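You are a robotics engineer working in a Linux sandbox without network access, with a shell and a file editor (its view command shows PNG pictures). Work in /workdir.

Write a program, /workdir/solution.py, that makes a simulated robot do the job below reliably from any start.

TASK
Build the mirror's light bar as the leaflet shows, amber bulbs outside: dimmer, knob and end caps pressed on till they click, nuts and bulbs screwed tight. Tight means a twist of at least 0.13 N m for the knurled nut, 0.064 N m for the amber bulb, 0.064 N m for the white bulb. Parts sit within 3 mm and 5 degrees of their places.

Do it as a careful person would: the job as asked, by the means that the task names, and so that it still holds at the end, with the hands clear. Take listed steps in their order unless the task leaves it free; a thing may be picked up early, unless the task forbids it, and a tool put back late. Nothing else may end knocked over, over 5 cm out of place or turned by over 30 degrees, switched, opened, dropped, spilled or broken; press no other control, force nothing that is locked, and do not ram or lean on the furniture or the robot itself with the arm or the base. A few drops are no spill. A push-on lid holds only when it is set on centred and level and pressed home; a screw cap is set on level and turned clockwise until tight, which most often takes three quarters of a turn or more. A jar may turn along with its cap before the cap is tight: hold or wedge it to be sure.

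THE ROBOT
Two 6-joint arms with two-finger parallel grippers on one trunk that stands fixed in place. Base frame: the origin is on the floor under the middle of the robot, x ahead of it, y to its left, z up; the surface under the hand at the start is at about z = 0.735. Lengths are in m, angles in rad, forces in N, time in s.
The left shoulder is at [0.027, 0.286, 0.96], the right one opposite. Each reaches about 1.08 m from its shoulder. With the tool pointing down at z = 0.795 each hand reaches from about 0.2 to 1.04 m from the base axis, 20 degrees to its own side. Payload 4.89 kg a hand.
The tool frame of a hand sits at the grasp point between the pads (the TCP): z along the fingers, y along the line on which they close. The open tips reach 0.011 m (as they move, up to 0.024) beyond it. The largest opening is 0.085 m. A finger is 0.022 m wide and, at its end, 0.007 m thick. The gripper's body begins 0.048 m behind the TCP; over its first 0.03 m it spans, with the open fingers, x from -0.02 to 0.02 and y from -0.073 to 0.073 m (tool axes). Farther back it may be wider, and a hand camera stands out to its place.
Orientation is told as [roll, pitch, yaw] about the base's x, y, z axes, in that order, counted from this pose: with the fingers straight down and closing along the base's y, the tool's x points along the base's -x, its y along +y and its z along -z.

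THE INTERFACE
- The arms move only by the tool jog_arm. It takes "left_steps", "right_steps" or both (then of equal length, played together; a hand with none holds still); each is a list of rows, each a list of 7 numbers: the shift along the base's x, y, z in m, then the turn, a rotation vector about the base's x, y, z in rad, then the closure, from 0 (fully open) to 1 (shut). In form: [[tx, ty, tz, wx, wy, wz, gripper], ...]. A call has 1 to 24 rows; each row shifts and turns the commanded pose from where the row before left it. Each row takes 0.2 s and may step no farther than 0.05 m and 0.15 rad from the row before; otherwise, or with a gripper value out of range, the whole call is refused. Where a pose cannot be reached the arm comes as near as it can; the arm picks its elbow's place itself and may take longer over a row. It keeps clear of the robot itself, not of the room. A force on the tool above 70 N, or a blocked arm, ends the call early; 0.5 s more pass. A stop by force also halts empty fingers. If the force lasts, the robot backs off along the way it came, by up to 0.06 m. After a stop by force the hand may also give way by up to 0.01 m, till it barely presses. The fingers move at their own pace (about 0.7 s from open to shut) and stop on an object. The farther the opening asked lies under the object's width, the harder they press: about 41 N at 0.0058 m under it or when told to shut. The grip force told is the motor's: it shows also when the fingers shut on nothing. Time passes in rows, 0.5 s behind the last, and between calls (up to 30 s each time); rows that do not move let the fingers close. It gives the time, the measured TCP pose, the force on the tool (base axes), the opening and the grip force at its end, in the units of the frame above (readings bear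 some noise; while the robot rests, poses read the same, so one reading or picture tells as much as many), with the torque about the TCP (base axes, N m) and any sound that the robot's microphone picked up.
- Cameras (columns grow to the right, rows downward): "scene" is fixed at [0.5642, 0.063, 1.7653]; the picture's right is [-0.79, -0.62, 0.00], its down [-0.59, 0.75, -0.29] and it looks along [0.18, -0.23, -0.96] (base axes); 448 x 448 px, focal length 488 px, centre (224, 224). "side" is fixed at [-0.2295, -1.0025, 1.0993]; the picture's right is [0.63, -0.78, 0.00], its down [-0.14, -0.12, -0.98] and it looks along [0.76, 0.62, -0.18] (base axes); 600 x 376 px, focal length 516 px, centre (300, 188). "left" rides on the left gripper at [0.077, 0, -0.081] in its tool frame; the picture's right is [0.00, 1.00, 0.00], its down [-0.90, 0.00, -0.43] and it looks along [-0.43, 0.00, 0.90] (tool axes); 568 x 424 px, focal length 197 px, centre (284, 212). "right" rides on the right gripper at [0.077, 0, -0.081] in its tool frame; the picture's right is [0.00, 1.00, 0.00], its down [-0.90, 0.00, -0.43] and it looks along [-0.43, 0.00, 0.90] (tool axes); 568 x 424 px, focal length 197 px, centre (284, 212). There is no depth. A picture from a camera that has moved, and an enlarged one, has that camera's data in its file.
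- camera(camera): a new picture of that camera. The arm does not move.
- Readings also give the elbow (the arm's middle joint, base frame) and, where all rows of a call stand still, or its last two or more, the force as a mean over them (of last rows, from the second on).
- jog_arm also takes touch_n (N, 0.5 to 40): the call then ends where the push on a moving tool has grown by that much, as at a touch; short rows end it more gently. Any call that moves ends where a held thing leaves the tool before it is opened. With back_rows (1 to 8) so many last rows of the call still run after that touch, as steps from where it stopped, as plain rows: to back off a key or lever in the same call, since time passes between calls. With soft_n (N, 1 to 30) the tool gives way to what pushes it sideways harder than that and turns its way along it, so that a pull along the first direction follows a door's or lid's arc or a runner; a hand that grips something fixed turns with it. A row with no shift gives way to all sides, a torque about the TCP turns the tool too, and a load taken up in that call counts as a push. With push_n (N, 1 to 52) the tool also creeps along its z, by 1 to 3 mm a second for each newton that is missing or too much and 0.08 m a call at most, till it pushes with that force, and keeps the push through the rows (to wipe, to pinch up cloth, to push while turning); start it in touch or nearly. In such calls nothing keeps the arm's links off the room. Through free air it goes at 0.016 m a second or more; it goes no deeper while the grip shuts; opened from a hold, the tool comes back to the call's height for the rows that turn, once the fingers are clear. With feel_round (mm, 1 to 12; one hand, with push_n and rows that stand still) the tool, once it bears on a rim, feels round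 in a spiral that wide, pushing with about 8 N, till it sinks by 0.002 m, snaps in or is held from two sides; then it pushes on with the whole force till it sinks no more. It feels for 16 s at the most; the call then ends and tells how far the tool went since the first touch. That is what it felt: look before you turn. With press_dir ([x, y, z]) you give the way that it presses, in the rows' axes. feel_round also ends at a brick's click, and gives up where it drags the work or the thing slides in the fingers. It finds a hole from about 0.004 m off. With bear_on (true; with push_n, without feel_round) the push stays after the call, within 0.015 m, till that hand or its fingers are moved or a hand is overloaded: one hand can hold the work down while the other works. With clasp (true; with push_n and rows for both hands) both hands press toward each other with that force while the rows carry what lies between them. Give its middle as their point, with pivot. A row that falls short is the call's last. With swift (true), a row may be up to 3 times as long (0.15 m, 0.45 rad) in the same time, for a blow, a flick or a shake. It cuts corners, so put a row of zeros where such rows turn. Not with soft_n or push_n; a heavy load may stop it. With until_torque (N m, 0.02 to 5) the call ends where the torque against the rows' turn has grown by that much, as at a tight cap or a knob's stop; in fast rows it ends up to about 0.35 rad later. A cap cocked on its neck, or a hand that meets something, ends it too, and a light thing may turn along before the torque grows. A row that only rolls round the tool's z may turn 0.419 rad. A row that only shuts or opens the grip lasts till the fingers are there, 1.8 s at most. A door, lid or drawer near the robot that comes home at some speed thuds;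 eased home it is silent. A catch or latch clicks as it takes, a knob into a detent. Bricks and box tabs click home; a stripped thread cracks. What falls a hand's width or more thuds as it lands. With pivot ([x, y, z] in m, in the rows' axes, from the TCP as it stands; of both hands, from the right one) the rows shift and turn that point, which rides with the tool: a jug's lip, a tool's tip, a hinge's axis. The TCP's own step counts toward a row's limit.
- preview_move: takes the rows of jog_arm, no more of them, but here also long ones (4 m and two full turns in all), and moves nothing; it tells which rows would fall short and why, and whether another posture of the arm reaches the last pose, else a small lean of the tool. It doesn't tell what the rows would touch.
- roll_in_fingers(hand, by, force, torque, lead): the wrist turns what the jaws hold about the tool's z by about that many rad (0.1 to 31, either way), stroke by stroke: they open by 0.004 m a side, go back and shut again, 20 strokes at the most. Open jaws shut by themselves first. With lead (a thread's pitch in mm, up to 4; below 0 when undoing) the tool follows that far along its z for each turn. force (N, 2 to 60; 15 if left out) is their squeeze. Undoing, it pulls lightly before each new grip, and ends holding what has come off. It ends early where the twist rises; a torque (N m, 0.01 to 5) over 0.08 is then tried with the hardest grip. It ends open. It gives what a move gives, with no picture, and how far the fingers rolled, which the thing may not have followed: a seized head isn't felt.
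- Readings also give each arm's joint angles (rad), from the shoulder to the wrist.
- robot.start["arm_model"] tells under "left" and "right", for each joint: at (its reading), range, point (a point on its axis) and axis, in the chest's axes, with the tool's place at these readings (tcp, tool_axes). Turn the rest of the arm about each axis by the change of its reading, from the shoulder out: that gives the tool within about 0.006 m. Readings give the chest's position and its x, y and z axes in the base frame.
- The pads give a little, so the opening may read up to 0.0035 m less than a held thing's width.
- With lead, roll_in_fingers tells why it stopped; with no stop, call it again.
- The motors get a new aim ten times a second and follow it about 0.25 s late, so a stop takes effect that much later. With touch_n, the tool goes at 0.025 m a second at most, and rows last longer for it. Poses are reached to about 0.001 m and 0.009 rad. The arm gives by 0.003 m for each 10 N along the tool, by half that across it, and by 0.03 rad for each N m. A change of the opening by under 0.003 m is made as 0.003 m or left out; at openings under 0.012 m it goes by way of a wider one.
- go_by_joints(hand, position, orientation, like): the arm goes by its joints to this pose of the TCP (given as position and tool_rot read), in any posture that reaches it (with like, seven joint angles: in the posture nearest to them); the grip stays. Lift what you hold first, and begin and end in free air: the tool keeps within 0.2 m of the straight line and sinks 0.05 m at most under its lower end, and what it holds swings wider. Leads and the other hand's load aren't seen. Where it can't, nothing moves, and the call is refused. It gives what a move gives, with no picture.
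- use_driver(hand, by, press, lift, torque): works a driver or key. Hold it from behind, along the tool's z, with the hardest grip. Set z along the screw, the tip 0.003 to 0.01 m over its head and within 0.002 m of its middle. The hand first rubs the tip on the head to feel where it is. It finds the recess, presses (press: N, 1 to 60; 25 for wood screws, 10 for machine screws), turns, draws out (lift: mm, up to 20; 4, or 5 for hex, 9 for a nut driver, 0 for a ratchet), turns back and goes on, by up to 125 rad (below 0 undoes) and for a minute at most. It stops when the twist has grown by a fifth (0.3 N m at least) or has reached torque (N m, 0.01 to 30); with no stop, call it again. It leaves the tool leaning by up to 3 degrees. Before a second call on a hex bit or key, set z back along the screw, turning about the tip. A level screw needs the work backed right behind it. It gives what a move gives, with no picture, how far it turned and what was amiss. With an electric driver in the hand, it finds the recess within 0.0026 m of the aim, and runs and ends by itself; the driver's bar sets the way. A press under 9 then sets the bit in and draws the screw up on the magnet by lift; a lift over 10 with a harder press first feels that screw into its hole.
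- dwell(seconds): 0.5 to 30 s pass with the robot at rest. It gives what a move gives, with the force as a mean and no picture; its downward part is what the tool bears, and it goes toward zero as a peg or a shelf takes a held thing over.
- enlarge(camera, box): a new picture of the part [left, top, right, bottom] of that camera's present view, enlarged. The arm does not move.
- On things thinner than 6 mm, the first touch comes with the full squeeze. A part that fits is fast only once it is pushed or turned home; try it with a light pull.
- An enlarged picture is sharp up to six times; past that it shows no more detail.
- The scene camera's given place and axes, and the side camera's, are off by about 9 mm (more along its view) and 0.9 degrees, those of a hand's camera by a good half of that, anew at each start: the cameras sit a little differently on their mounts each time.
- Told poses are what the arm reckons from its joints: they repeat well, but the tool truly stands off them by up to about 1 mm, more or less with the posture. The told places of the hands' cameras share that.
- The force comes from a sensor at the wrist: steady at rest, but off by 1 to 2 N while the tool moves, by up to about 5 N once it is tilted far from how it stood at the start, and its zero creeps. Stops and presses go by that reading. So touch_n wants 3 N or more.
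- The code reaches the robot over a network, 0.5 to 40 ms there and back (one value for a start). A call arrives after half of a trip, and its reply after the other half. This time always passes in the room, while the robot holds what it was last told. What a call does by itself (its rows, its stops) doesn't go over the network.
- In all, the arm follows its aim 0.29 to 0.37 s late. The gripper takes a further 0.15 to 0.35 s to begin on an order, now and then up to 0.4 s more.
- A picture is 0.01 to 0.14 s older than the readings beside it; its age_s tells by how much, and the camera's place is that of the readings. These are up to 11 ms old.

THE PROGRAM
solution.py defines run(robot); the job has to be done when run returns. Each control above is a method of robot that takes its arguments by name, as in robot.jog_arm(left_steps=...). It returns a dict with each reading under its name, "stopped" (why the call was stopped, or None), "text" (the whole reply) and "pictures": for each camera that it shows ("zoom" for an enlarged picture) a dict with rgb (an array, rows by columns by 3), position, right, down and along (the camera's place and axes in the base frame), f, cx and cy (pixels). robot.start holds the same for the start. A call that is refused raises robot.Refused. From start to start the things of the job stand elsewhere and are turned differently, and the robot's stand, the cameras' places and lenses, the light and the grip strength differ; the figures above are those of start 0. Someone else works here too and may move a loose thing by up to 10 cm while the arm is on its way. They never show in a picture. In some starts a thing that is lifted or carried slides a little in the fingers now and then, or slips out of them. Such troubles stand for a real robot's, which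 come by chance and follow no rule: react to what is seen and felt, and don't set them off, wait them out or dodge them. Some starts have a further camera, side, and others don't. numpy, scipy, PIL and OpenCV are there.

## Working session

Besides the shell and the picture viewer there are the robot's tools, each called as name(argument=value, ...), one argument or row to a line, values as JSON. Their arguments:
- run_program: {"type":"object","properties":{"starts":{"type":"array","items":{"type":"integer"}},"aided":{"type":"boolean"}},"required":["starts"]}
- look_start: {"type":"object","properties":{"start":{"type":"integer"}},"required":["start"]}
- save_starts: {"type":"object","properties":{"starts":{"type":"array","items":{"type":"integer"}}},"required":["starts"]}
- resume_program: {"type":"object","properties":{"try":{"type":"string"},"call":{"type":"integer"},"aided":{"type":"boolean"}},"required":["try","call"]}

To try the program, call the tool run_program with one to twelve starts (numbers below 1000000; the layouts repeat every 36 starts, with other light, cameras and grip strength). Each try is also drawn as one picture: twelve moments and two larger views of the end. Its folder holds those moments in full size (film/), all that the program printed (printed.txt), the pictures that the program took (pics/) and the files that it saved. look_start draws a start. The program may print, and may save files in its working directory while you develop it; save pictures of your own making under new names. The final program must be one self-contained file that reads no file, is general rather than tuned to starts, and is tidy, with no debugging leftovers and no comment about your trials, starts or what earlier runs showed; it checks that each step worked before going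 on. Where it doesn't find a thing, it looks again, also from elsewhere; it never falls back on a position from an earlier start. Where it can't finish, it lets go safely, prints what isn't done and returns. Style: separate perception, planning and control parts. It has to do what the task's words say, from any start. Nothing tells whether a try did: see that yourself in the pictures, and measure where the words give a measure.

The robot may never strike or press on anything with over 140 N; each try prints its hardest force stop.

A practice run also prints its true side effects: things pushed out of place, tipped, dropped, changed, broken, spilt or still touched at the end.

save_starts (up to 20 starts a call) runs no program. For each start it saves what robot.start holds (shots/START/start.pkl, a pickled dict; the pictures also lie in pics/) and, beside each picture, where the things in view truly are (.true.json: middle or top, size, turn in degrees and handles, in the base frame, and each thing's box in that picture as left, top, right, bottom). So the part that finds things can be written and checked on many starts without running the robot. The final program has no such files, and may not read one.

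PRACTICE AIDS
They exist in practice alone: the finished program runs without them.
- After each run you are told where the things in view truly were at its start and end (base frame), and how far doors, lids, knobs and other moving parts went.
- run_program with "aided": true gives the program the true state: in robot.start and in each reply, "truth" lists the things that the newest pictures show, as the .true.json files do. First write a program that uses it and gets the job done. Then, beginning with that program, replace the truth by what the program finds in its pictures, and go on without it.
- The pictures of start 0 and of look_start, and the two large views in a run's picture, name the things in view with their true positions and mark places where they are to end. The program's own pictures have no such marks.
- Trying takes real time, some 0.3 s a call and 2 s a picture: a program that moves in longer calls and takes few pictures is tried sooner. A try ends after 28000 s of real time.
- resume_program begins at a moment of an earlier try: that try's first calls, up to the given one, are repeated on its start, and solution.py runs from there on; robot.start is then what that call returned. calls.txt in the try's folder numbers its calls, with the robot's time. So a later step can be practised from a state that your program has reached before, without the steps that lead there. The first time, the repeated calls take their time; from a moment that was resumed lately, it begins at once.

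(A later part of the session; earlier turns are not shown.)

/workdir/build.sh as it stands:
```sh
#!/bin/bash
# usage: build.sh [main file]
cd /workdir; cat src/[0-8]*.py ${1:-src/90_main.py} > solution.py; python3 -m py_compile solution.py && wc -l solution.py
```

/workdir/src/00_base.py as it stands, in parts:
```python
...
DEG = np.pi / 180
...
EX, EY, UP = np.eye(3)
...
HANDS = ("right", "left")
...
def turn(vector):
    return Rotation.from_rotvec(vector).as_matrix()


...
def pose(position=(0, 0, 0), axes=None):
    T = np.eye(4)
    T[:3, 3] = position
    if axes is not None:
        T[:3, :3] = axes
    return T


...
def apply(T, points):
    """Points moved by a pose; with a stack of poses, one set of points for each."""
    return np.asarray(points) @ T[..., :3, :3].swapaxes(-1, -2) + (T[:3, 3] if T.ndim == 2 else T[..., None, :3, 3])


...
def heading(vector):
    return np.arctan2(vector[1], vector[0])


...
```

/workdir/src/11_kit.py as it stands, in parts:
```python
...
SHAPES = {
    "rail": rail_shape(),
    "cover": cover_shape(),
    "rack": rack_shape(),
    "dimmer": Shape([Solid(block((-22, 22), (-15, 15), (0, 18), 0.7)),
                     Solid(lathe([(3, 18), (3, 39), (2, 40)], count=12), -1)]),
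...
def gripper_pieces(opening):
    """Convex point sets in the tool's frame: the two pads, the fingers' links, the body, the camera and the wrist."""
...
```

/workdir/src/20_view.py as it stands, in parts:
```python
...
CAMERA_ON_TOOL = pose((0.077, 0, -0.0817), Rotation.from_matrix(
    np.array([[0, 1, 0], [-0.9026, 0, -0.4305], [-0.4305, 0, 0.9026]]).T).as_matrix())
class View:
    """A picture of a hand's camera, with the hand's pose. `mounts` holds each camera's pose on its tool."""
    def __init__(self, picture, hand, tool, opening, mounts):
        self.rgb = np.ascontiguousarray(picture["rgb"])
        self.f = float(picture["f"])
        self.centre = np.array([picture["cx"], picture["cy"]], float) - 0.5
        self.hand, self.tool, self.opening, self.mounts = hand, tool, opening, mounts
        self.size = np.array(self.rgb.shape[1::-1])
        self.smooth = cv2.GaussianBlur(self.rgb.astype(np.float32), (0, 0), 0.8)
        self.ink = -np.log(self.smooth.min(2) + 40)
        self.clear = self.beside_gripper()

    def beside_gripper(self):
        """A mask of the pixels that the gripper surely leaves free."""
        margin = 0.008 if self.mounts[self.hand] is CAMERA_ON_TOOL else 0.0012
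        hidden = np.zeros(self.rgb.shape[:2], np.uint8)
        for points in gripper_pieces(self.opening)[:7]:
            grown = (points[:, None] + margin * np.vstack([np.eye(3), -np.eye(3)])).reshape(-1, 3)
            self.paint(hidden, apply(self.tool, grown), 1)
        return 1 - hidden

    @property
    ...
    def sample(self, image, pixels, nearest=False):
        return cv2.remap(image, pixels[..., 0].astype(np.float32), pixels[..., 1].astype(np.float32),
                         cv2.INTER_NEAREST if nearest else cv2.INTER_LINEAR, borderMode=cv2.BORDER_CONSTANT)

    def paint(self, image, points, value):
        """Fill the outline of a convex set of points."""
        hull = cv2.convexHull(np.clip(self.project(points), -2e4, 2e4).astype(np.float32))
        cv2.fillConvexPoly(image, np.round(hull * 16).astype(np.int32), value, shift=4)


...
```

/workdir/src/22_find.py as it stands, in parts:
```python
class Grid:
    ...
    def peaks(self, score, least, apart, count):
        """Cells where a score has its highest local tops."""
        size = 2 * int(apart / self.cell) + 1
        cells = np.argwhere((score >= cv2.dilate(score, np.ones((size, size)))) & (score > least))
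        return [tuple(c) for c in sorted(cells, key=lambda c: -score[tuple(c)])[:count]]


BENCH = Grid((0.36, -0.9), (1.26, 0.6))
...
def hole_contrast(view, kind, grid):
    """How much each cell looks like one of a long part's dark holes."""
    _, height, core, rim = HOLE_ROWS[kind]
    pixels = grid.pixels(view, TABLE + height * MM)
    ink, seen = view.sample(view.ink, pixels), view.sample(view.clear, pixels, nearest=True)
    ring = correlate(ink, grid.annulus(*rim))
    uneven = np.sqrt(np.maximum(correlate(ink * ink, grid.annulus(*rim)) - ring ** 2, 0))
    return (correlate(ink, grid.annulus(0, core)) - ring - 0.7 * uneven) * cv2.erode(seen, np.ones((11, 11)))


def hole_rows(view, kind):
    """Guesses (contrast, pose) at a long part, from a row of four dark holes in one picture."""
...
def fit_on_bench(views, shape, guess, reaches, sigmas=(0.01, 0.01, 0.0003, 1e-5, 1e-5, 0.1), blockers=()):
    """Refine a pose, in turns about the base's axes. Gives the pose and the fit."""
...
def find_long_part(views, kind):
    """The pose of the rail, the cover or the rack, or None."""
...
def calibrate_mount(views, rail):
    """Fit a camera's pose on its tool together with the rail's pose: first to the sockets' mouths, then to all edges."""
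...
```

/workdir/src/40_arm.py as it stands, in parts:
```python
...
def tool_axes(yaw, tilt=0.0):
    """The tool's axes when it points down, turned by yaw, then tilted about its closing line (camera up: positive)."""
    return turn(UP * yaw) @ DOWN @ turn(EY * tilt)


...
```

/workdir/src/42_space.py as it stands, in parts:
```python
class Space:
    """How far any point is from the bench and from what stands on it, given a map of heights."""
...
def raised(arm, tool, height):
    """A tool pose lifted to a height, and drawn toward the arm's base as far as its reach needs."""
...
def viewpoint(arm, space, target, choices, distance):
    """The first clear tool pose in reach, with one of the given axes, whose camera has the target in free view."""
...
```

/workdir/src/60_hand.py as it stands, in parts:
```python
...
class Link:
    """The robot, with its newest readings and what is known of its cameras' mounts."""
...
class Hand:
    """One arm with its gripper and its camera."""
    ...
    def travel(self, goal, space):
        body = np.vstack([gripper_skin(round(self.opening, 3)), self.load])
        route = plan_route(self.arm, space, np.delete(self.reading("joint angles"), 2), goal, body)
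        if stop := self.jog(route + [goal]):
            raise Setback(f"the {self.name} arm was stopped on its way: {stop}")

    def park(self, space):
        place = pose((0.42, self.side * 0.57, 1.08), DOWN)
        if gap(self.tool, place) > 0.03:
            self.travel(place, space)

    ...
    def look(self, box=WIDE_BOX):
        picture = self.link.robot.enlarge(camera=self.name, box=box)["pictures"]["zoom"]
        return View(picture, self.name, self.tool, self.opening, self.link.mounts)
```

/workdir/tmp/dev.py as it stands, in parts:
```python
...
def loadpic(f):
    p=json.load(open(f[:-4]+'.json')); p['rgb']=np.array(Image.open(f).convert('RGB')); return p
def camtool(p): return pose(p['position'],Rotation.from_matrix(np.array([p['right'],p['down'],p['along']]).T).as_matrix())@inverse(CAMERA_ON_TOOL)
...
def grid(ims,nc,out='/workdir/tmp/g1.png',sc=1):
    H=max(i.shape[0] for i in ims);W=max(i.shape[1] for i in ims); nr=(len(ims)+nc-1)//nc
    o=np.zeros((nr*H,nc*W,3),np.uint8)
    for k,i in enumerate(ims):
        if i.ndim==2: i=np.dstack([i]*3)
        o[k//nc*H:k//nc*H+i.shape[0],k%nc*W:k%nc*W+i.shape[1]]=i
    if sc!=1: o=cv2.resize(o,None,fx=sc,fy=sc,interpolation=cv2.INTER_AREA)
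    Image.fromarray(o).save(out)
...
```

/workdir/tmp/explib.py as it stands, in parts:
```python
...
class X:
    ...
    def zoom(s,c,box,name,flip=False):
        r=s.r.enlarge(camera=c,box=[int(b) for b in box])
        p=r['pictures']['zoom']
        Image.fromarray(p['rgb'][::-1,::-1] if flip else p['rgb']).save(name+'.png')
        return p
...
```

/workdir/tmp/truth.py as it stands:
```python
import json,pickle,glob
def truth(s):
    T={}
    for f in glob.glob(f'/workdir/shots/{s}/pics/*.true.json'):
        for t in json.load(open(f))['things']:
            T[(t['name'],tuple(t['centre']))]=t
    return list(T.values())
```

```bash
cd /workdir && ls runs | tail -30; ls runs/019_start0 runs/019_start0/pics; ls shots | wc -l; ls tmp; cat runs/019_start0/calls.txt | cut -c1-150 | head -20
```

```text
006_start1
007_start0
008_start0
009_start1
009_start16
009_start4
009_start6
009_start8
009_start9
010_start0
011_start0
012_start0
013_start0
014_start0
015_start0
016_start0
017_start0
018_start0
019_start0
019_start13
019_start15
019_start16
019_start17
019_start2
019_start21
019_start32
019_start33
019_start5
019_start7
019_start9
runs/019_start0:
calls.txt
film
film.png
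pics
printed.txt
solution.py

runs/019_start0/pics:
000_left.json
000_left.png
000_right.json
000_right.png
000_scene.json
000_scene.png
000_side.json
000_side.png
004_zoom.json
004_zoom.png
006_zoom.json
006_zoom.png
011_zoom.json
011_zoom.png
013_zoom.json
013_zoom.png
36
P.pkl
b1.py
ba.py
c1.py
c2.py
dev.py
dims.py
dims2.py
explib.py
g1.png
g2.png
g3.png
geo.py
grid.py
ims.pkl
leaf.png
m1.py
m2.py
m3.py
m4.py
m5.py
m6.py
m7.py
m8.py
m_collect.py
m_scene0.png
m_scene1.png
m_scene2.png
mm.py
mont.py
mounts.pkl
s1.py
s2.py
showD.py
t_ik.py
truth.py
vis0.py
xlib.py
1 4.0 s jog_arm
2 6.1 s jog_arm
3 6.2 s enlarge
4 8.7 s jog_arm
5 8.7 s enlarge
6 12.0 s jog_arm
7 17.1 s jog_arm
8 17.1 s enlarge
9 19.7 s jog_arm
10 19.7 s enlarge
```

```bash
cd /workdir && cat > tmp/a1.py <<'E'
exec(open('/workdir/tmp/dev.py').read())
ims=[]
for s in (0,5,9):
    for f in sorted(glob.glob(f'runs/019_start{s}/pics/*zoom.png')):
        ims.append(loadpic(f)['rgb'])
print(ims[0].shape)
grid(ims,4,sc=0.6)
E
python3 tmp/a1.py
```

```text
(424, 568, 3)
```

View /workdir/tmp/g1.png

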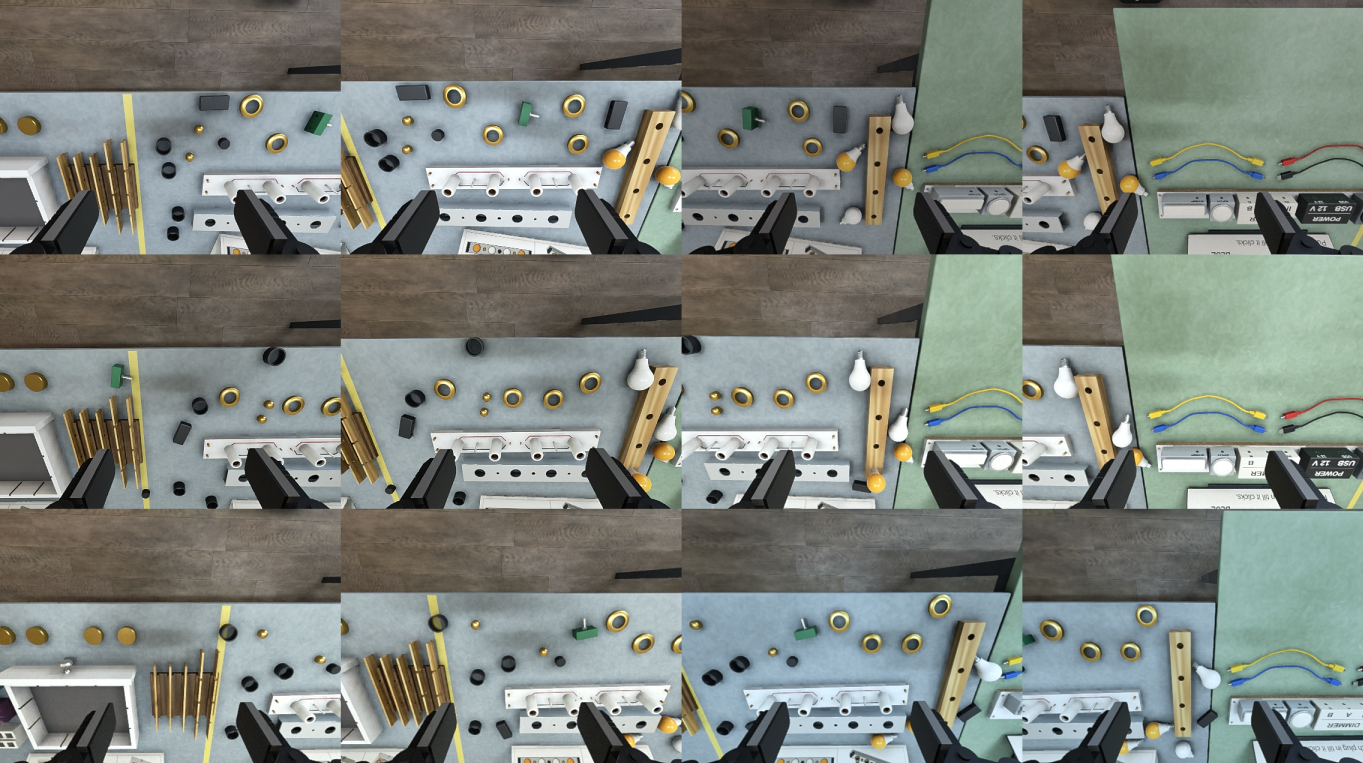

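```bash
cd /workdir && cat > tmp/a1.py <<'E'
exec(open('/workdir/tmp/dev.py').read())
mounts={n:CAMERA_ON_TOOL for n in HANDS}
for s in (0,5,9,13,15,16,17,21,32,33):
    r=[t for t in truth(s) if 'rail' in t['name']][0]
    out=[]
    for f in sorted(glob.glob(f'runs/019_start{s}/pics/*zoom.png'))[1:3]:
        p=loadpic(f); v=View(p,'right',camtool(p),0.085,mounts)
        sc=hole_contrast(v,'rail',BENCH)
        near=[(round(float(sc[c]),2)) for c in BENCH.peaks(sc,0.03,0.012,200) if abs(BENCH.xy[c][0]-r['centre'][0])<0.035 and abs(BENCH.xy[c][1]-r['centre'][1])<0.17][:5]
        g=hole_rows(v,'rail')
        fits=[round(fit_on_bench([v], SHAPES['rail'], gg, (6, 3, 2, 1.5), (0.01, 0.01, 0.005, 0.01, 0.01, 0.05))[1].support,2) for c,gg in sorted(g,key=lambda g:-g[0])[:2]]
        out.append((near,fits))
    print(s,np.round(r['centre'][:2],2),out)
E
python3 tmp/a1.py
```

```text
0 [ 0.8  -0.26] [([1.58, 1.58, 0.21, 0.17, 0.1], []), ([1.3, 1.19, 0.24, 0.17, 0.1], [])]
5 [ 0.83 -0.26] [([1.53, 1.49, 0.25, 0.14, 0.13], []), ([1.51, 1.29, 0.24, 0.19, 0.13], [])]
9 [ 0.84 -0.08] [([1.35, 1.13, 0.79, 0.27, 0.24], []), ([1.25, 1.21, 1.05, 0.49, 0.48], [])]
13 [ 0.81 -0.23] [([1.43, 1.38, 1.33, 0.18, 0.12], []), ([1.42, 1.19, 1.09, 0.2, 0.19], [])]
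15 [ 0.85 -0.17] [([1.39, 1.34, 0.27, 0.11, 0.11], []), ([1.32, 1.3, 1.05, 0.11, 0.09], [])]
16 [ 0.86 -0.06] [([1.32, 1.03, 0.1, 0.07, 0.06], []), ([1.41, 1.35, 1.34, 0.56, 0.21], [])]
17 [ 0.78 -0.27] [([1.48, 1.43, 0.21, 0.2, 0.13], []), ([1.42, 1.19, 1.06, 0.15, 0.14], [])]
21 [ 0.84 -0.12] [([1.52, 1.28, 0.24, 0.15, 0.15], []), ([1.15, 1.13, 0.18, 0.14, 0.1], [])]
32 [ 0.82 -0.03] [([1.22, 1.12, 0.44, 0.12, 0.07], []), ([1.45, 1.43, 0.22, 0.1, 0.1], [])]
33 [ 0.76 -0.01] [([1.41, 1.36, 1.18, 0.21, 0.2], []), ([1.24, 1.2, 1.18, 0.2, 0.15], [])]
```

```bash
cd /workdir && python3 - <<'E'
import re
p='src/22_find.py'; s=open(p).read()
s=s.replace("ink, seen = view.sample(view.ink, pixels), view.sample(view.clear, pixels, nearest=True)\n    ring","ink, seen = view.sample(view.ink, pixels), view.sample(np.ones_like(view.clear), pixels, nearest=True)\n    ring")
open(p,'w').write(s)
p='src/20_view.py'; s=open(p).read()
s=s.replace("""        self.clear = self.beside_gripper()

    def beside_gripper(self):
        \"\"\"A mask of the pixels that the gripper surely leaves free.\"\"\"
        margin = 0.008 if self.mounts[self.hand] is CAMERA_ON_TOOL else 0.0012
        hidden = np.zeros(self.rgb.shape[:2], np.uint8)
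        for points in gripper_pieces(self.opening)[:7]:
            grown = (points[:, None] + margin * np.vstack([np.eye(3), -np.eye(3)])).reshape(-1, 3)
            self.paint(hidden, apply(self.tool, grown), 1)
        return 1 - hidden
""","""        self.masked_for, self.mask = None, None

    @property
    def clear(self):
        \"\"\"A mask of the pixels that the gripper surely leaves free.\"\"\"
        mount = self.mounts[self.hand]
        if self.masked_for is not mount:
            margin = 0.006 if mount is CAMERA_ON_TOOL else 0.0012
            self.masked_for, self.mask = mount, np.ones(self.rgb.shape[:2], np.uint8)
            for points in gripper_pieces(self.opening)[:7]:
                grown = (points[:, None] + margin * np.vstack([np.eye(3), -np.eye(3)])).reshape(-1, 3)
                self.paint(self.mask, apply(self.tool, grown), 0)
        return self.mask
""")
open(p,'w').write(s)
E
cat > tmp/m_collect.py <<'E'

import pickle
def run(robot):
    link=Link(robot); H={n:Hand(link,n) for n in HANDS}; D=[]
    space=Space(np.full(BENCH.shape,0.11,np.float32))
    def see(h,T,tag):
        H['left' if h.name=='right' else 'right'].park(space)
        h.travel(T,space); v=h.look(); D.append((tag,v)); return v
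    ST={'right':[(0.65,-0.28,0),(0.65,-0.56,0),(0.84,-0.52,-0.15),(0.82,-0.24,-0.15)],'left':[(0.65,0.0,0),(0.65,0.28,0),(0.84,0.26,-0.15),(0.80,0.0,-0.15)]}
    def dump(rail):
        pickle.dump(dict(mounts=link.mounts,rail=rail,views=[(t,v.hand,v.tool,v.opening,dict(rgb=v.rgb,f=v.f,cx=v.centre[0]+.5,cy=v.centre[1]+.5)) for t,v in D]),open('D.pkl','wb'))
    for n in HANDS:
        for x,y,t in ST[n]: see(H[n],raised(H[n].arm,pose((x,y,1.04),tool_axes(0,t)),1.04),'wide')
    dump(None)
    rail=find_long_part([v for t,v in D],'rail')
    for n in HANDS[::-1]:
        h=H[n]
        for along,axes in ((0.07,tool_axes(1.5)),(0.1,tool_axes(0)),(0.07,tool_axes(-1.5)),(0.05,turn(-h.side*EX*0.4)@tool_axes(0,-0.2))):
            T=viewpoint(h.arm,space,apply(rail,(h.side*along,0,0.04)),[axes],0.25)
            if T is None: print('none',n,along); continue
            see(h,T,'cal')
        m,rail,fit=calibrate_mount([v for t,v in D if v.hand==n],rail); link.mounts[n]=m
        print(n,round(fit.support,2),fit.count,rail[:2,3].round(4),round(heading(rail[:,0])/DEG,2))
    dump(rail)
E
./build.sh tmp/m_collect.py; sed -i 's/for f in sorted(glob.glob(f.runs\/019_start{s}\/pics\/\*zoom.png.))\[1:3\]:/for f in sorted(glob.glob(f"runs\/019_start{s}\/pics\/*zoom.png"))[1:3]:/' tmp/a1.py; python3 tmp/a1.py | cut -c1-150
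```

```text
895 solution.py
0 [ 0.8  -0.26] [([1.58, 1.58, 1.54, 0.43, 0.21], [np.float64(0.91)]), ([1.3, 1.3, 1.19, 0.37, 0.29], [])]
5 [ 0.83 -0.26] [([1.53, 1.5, 1.49, 0.41, 0.25], []), ([1.51, 1.4, 1.29, 0.36, 0.24], [])]
9 [ 0.84 -0.08] [([1.35, 1.22, 1.14, 1.13, 0.79], [np.float64(0.92)]), ([1.25, 1.24, 1.21, 0.5, 0.49], [np.float64(0.92)])]
13 [ 0.81 -0.23] [([1.43, 1.38, 1.33, 0.84, 0.28], [np.float64(0.91)]), ([1.42, 1.19, 1.09, 0.34, 0.28], [])]
15 [ 0.85 -0.17] [([1.39, 1.34, 1.27, 0.41, 0.36], [np.float64(0.92)]), ([1.32, 1.3, 1.11, 1.05, 0.43], [np.float64(0.87)])]
16 [ 0.86 -0.06] [([1.32, 1.14, 1.03, 0.34, 0.3], [np.float64(0.07)]), ([1.41, 1.35, 1.34, 0.56, 0.38], [])]
17 [ 0.78 -0.27] [([1.48, 1.46, 1.43, 1.38, 0.21], [np.float64(0.91)]), ([1.42, 1.32, 1.19, 0.16, 0.15], [np.float64(0.5)])]
21 [ 0.84 -0.12] [([1.52, 1.5, 1.28, 0.32, 0.32], []), ([1.15, 1.13, 0.95, 0.35, 0.32], [])]
32 [ 0.82 -0.03] [([1.22, 1.12, 0.76, 0.44, 0.3], []), ([1.45, 1.44, 1.43, 0.73, 0.22], [np.float64(0.91)])]
33 [ 0.76 -0.01] [([1.41, 1.36, 1.18, 0.21, 0.2], []), ([1.24, 1.2, 1.18, 1.18, 0.2], [np.float64(0.72)])]
```

```bash
cd /workdir && python3 - <<'E'
import sys; sys.path.insert(0,'tmp')
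from truth import truth
import numpy as np
T=truth(0)
for t in T[:3]: print(t)
print(sorted(set(t['name'] for t in T)))
for s in range(36):
    T=truth(s)
    f=lambda n:[t for t in T if n in t['name']]
    r=f('rail'); c=f('cover')
    print(s,np.round(r[0]['centre'][:2],2) if r else None,np.round(c[0]['centre'][:2],2) if c else None,'caps',[(round(t['centre'][0],2),round(t['centre'][2]-.735,3)) for t in f('end cap')],'bulbs',len(f('bulb')))
E
```

```text
{'name': 'lamp rail', 'centre': [0.805, -0.26, 0.77], 'size': [0.414, 0.06, 0.07], 'yaw': -90.0, 'tilt': 0, 'foot_top_z': [0.735, 0.805], 'box': [31, 236, 206, 268]}
{'name': 'steel cover', 'centre': [0.92, -0.298, 0.748], 'size': [0.376, 0.058, 0.026], 'yaw': -92.0, 'tilt': 0, 'foot_top_z': [0.735, 0.761], 'box': [42, 270, 184, 296]}
{'name': 'brass rosette', 'centre': [0.637, -0.137, 0.74], 'size': [0.046, 0.046, 0.01], 'yaw': 7.0, 'tilt': 0, 'foot_top_z': [0.735, 0.745], 'box': [141, 173, 165, 194]}
['brass rosette', 'dimmer knob', 'dimmer module', 'end cap', 'knurled nut', 'lamp rail', 'lamp sleeve', 'steel cover']
0 [ 0.8  -0.26] [ 0.92 -0.3 ] caps [(0.66, 0.008), (0.61, 0.008)] bulbs 0
1 [ 0.8  -0.16] [ 0.9  -0.25] caps [(1.04, 0.008), (0.71, 0.008)] bulbs 0
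2 [ 0.77 -0.17] [ 0.9  -0.15] caps [(0.87, 0.014), (0.86, 0.008)] bulbs 0
3 [ 0.73 -0.29] [ 0.82 -0.29] caps [(0.82, 0.014), (0.73, 0.008)] bulbs 0
4 [ 0.7  -0.21] [ 0.82 -0.21] caps [(0.81, 0.014), (0.93, 0.008)] bulbs 0
5 [ 0.83 -0.26] [ 0.92 -0.22] caps [(0.99, 0.008), (0.79, 0.008)] bulbs 0
6 [ 0.72 -0.12] [ 0.84 -0.11] caps [(0.83, 0.014), (0.58, 0.008)] bulbs 0
7 [ 0.76 -0.22] [ 0.88 -0.16] caps [(0.78, 0.008), (0.65, 0.008)] bulbs 0
8 [ 0.8  -0.21] [ 0.92 -0.2 ] caps [(0.99, 0.008), (0.7, 0.008)] bulbs 0
9 [ 0.84 -0.08] [ 0.92 -0.06] caps [(0.89, 0.008), (0.95, 0.008)] bulbs 0
10 [ 0.83 -0.11] [ 0.96 -0.18] caps [(0.94, 0.014), (0.73, 0.008)] bulbs 0
11 [ 0.71 -0.28] [ 0.84 -0.25] caps [(0.83, 0.014), (0.8, 0.008)] bulbs 0
12 [ 0.7  -0.11] [ 0.8  -0.13] caps [(0.9, 0.008), (0.52, 0.008)] bulbs 0
13 [ 0.81 -0.23] [ 0.91 -0.23] caps [(0.98, 0.008), (0.98, 0.008)] bulbs 0
14 [ 0.71 -0.05] [ 0.8  -0.08] caps [(0.71, 0.008), (0.93, 0.008)] bulbs 0
15 [ 0.85 -0.17] [ 1.01 -0.17] caps [(0.91, 0.008), (0.96, 0.008)] bulbs 0
16 [ 0.86 -0.06] [ 1.04 -0.09] caps [(0.66, 0.008), (0.93, 0.008)] bulbs 0
17 [ 0.78 -0.27] [ 0.91 -0.25] caps [(0.78, 0.014), (0.91, 0.008)] bulbs 0
18 [ 0.81 -0.1 ] [ 0.92 -0.15] caps [(0.95, 0.008), (0.7, 0.008)] bulbs 0
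19 [ 0.71 -0.12] [ 0.86 -0.13] caps [(0.85, 0.014), (0.9, 0.008)] bulbs 0
20 [ 0.72 -0.2 ] [ 0.84 -0.17] caps [(0.74, 0.008), (0.84, 0.008)] bulbs 0
21 [ 0.84 -0.12] [ 0.93 -0.1 ] caps [(1.06, 0.008), (0.83, 0.008)] bulbs 0
22 [ 0.78 -0.08] [ 0.88 -0.07] caps [(0.9, 0.008), (0.91, 0.008)] bulbs 0
23 [ 0.74 -0.12] [ 0.83 -0.12] caps [(0.94, 0.008), (0.8, 0.008)] bulbs 0
24 [ 0.73 -0.13] [ 0.88 -0.16] caps [(0.89, 0.008), (0.55, 0.008)] bulbs 0
25 [ 0.72 -0.03] [ 0.81 -0.05] caps [(0.94, 0.008), (0.88, 0.008)] bulbs 0
26 [ 0.72 -0.23] [ 0.83 -0.19] caps [(0.86, 0.014), (0.82, 0.014)] bulbs 0
27 [ 0.74 -0.11] [ 0.83 -0.11] caps [(0.9, 0.008), (0.83, 0.008)] bulbs 0
28 [ 0.74 -0.2 ] [ 0.86 -0.18] caps [(0.73, 0.014), (0.71, 0.008)] bulbs 0
29 [ 0.81 -0.12] [ 0.91 -0.11] caps [(0.91, 0.008), (0.97, 0.008)] bulbs 0
30 [ 0.71 -0.1 ] [ 0.82 -0.12] caps [(0.91, 0.008), (0.55, 0.008)] bulbs 0
31 [ 0.81 -0.26] [ 0.9  -0.22] caps [(0.61, 0.008), (0.72, 0.008)] bulbs 0
32 [ 0.82 -0.03] [ 0.92 -0.06] caps [(0.92, 0.014), (1.0, 0.008)] bulbs 0
33 [ 0.76 -0.01] [ 0.89 -0.06] caps [(1.0, 0.008), (0.93, 0.008)] bulbs 0
34 [ 0.79 -0.29] [ 0.87 -0.26] caps [(0.95, 0.008), (0.94, 0.008)] bulbs 0
35 [ 0.74 -0.16] [ 0.92 -0.21] caps [(0.89, 0.014), (0.85, 0.008)] bulbs 0
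```

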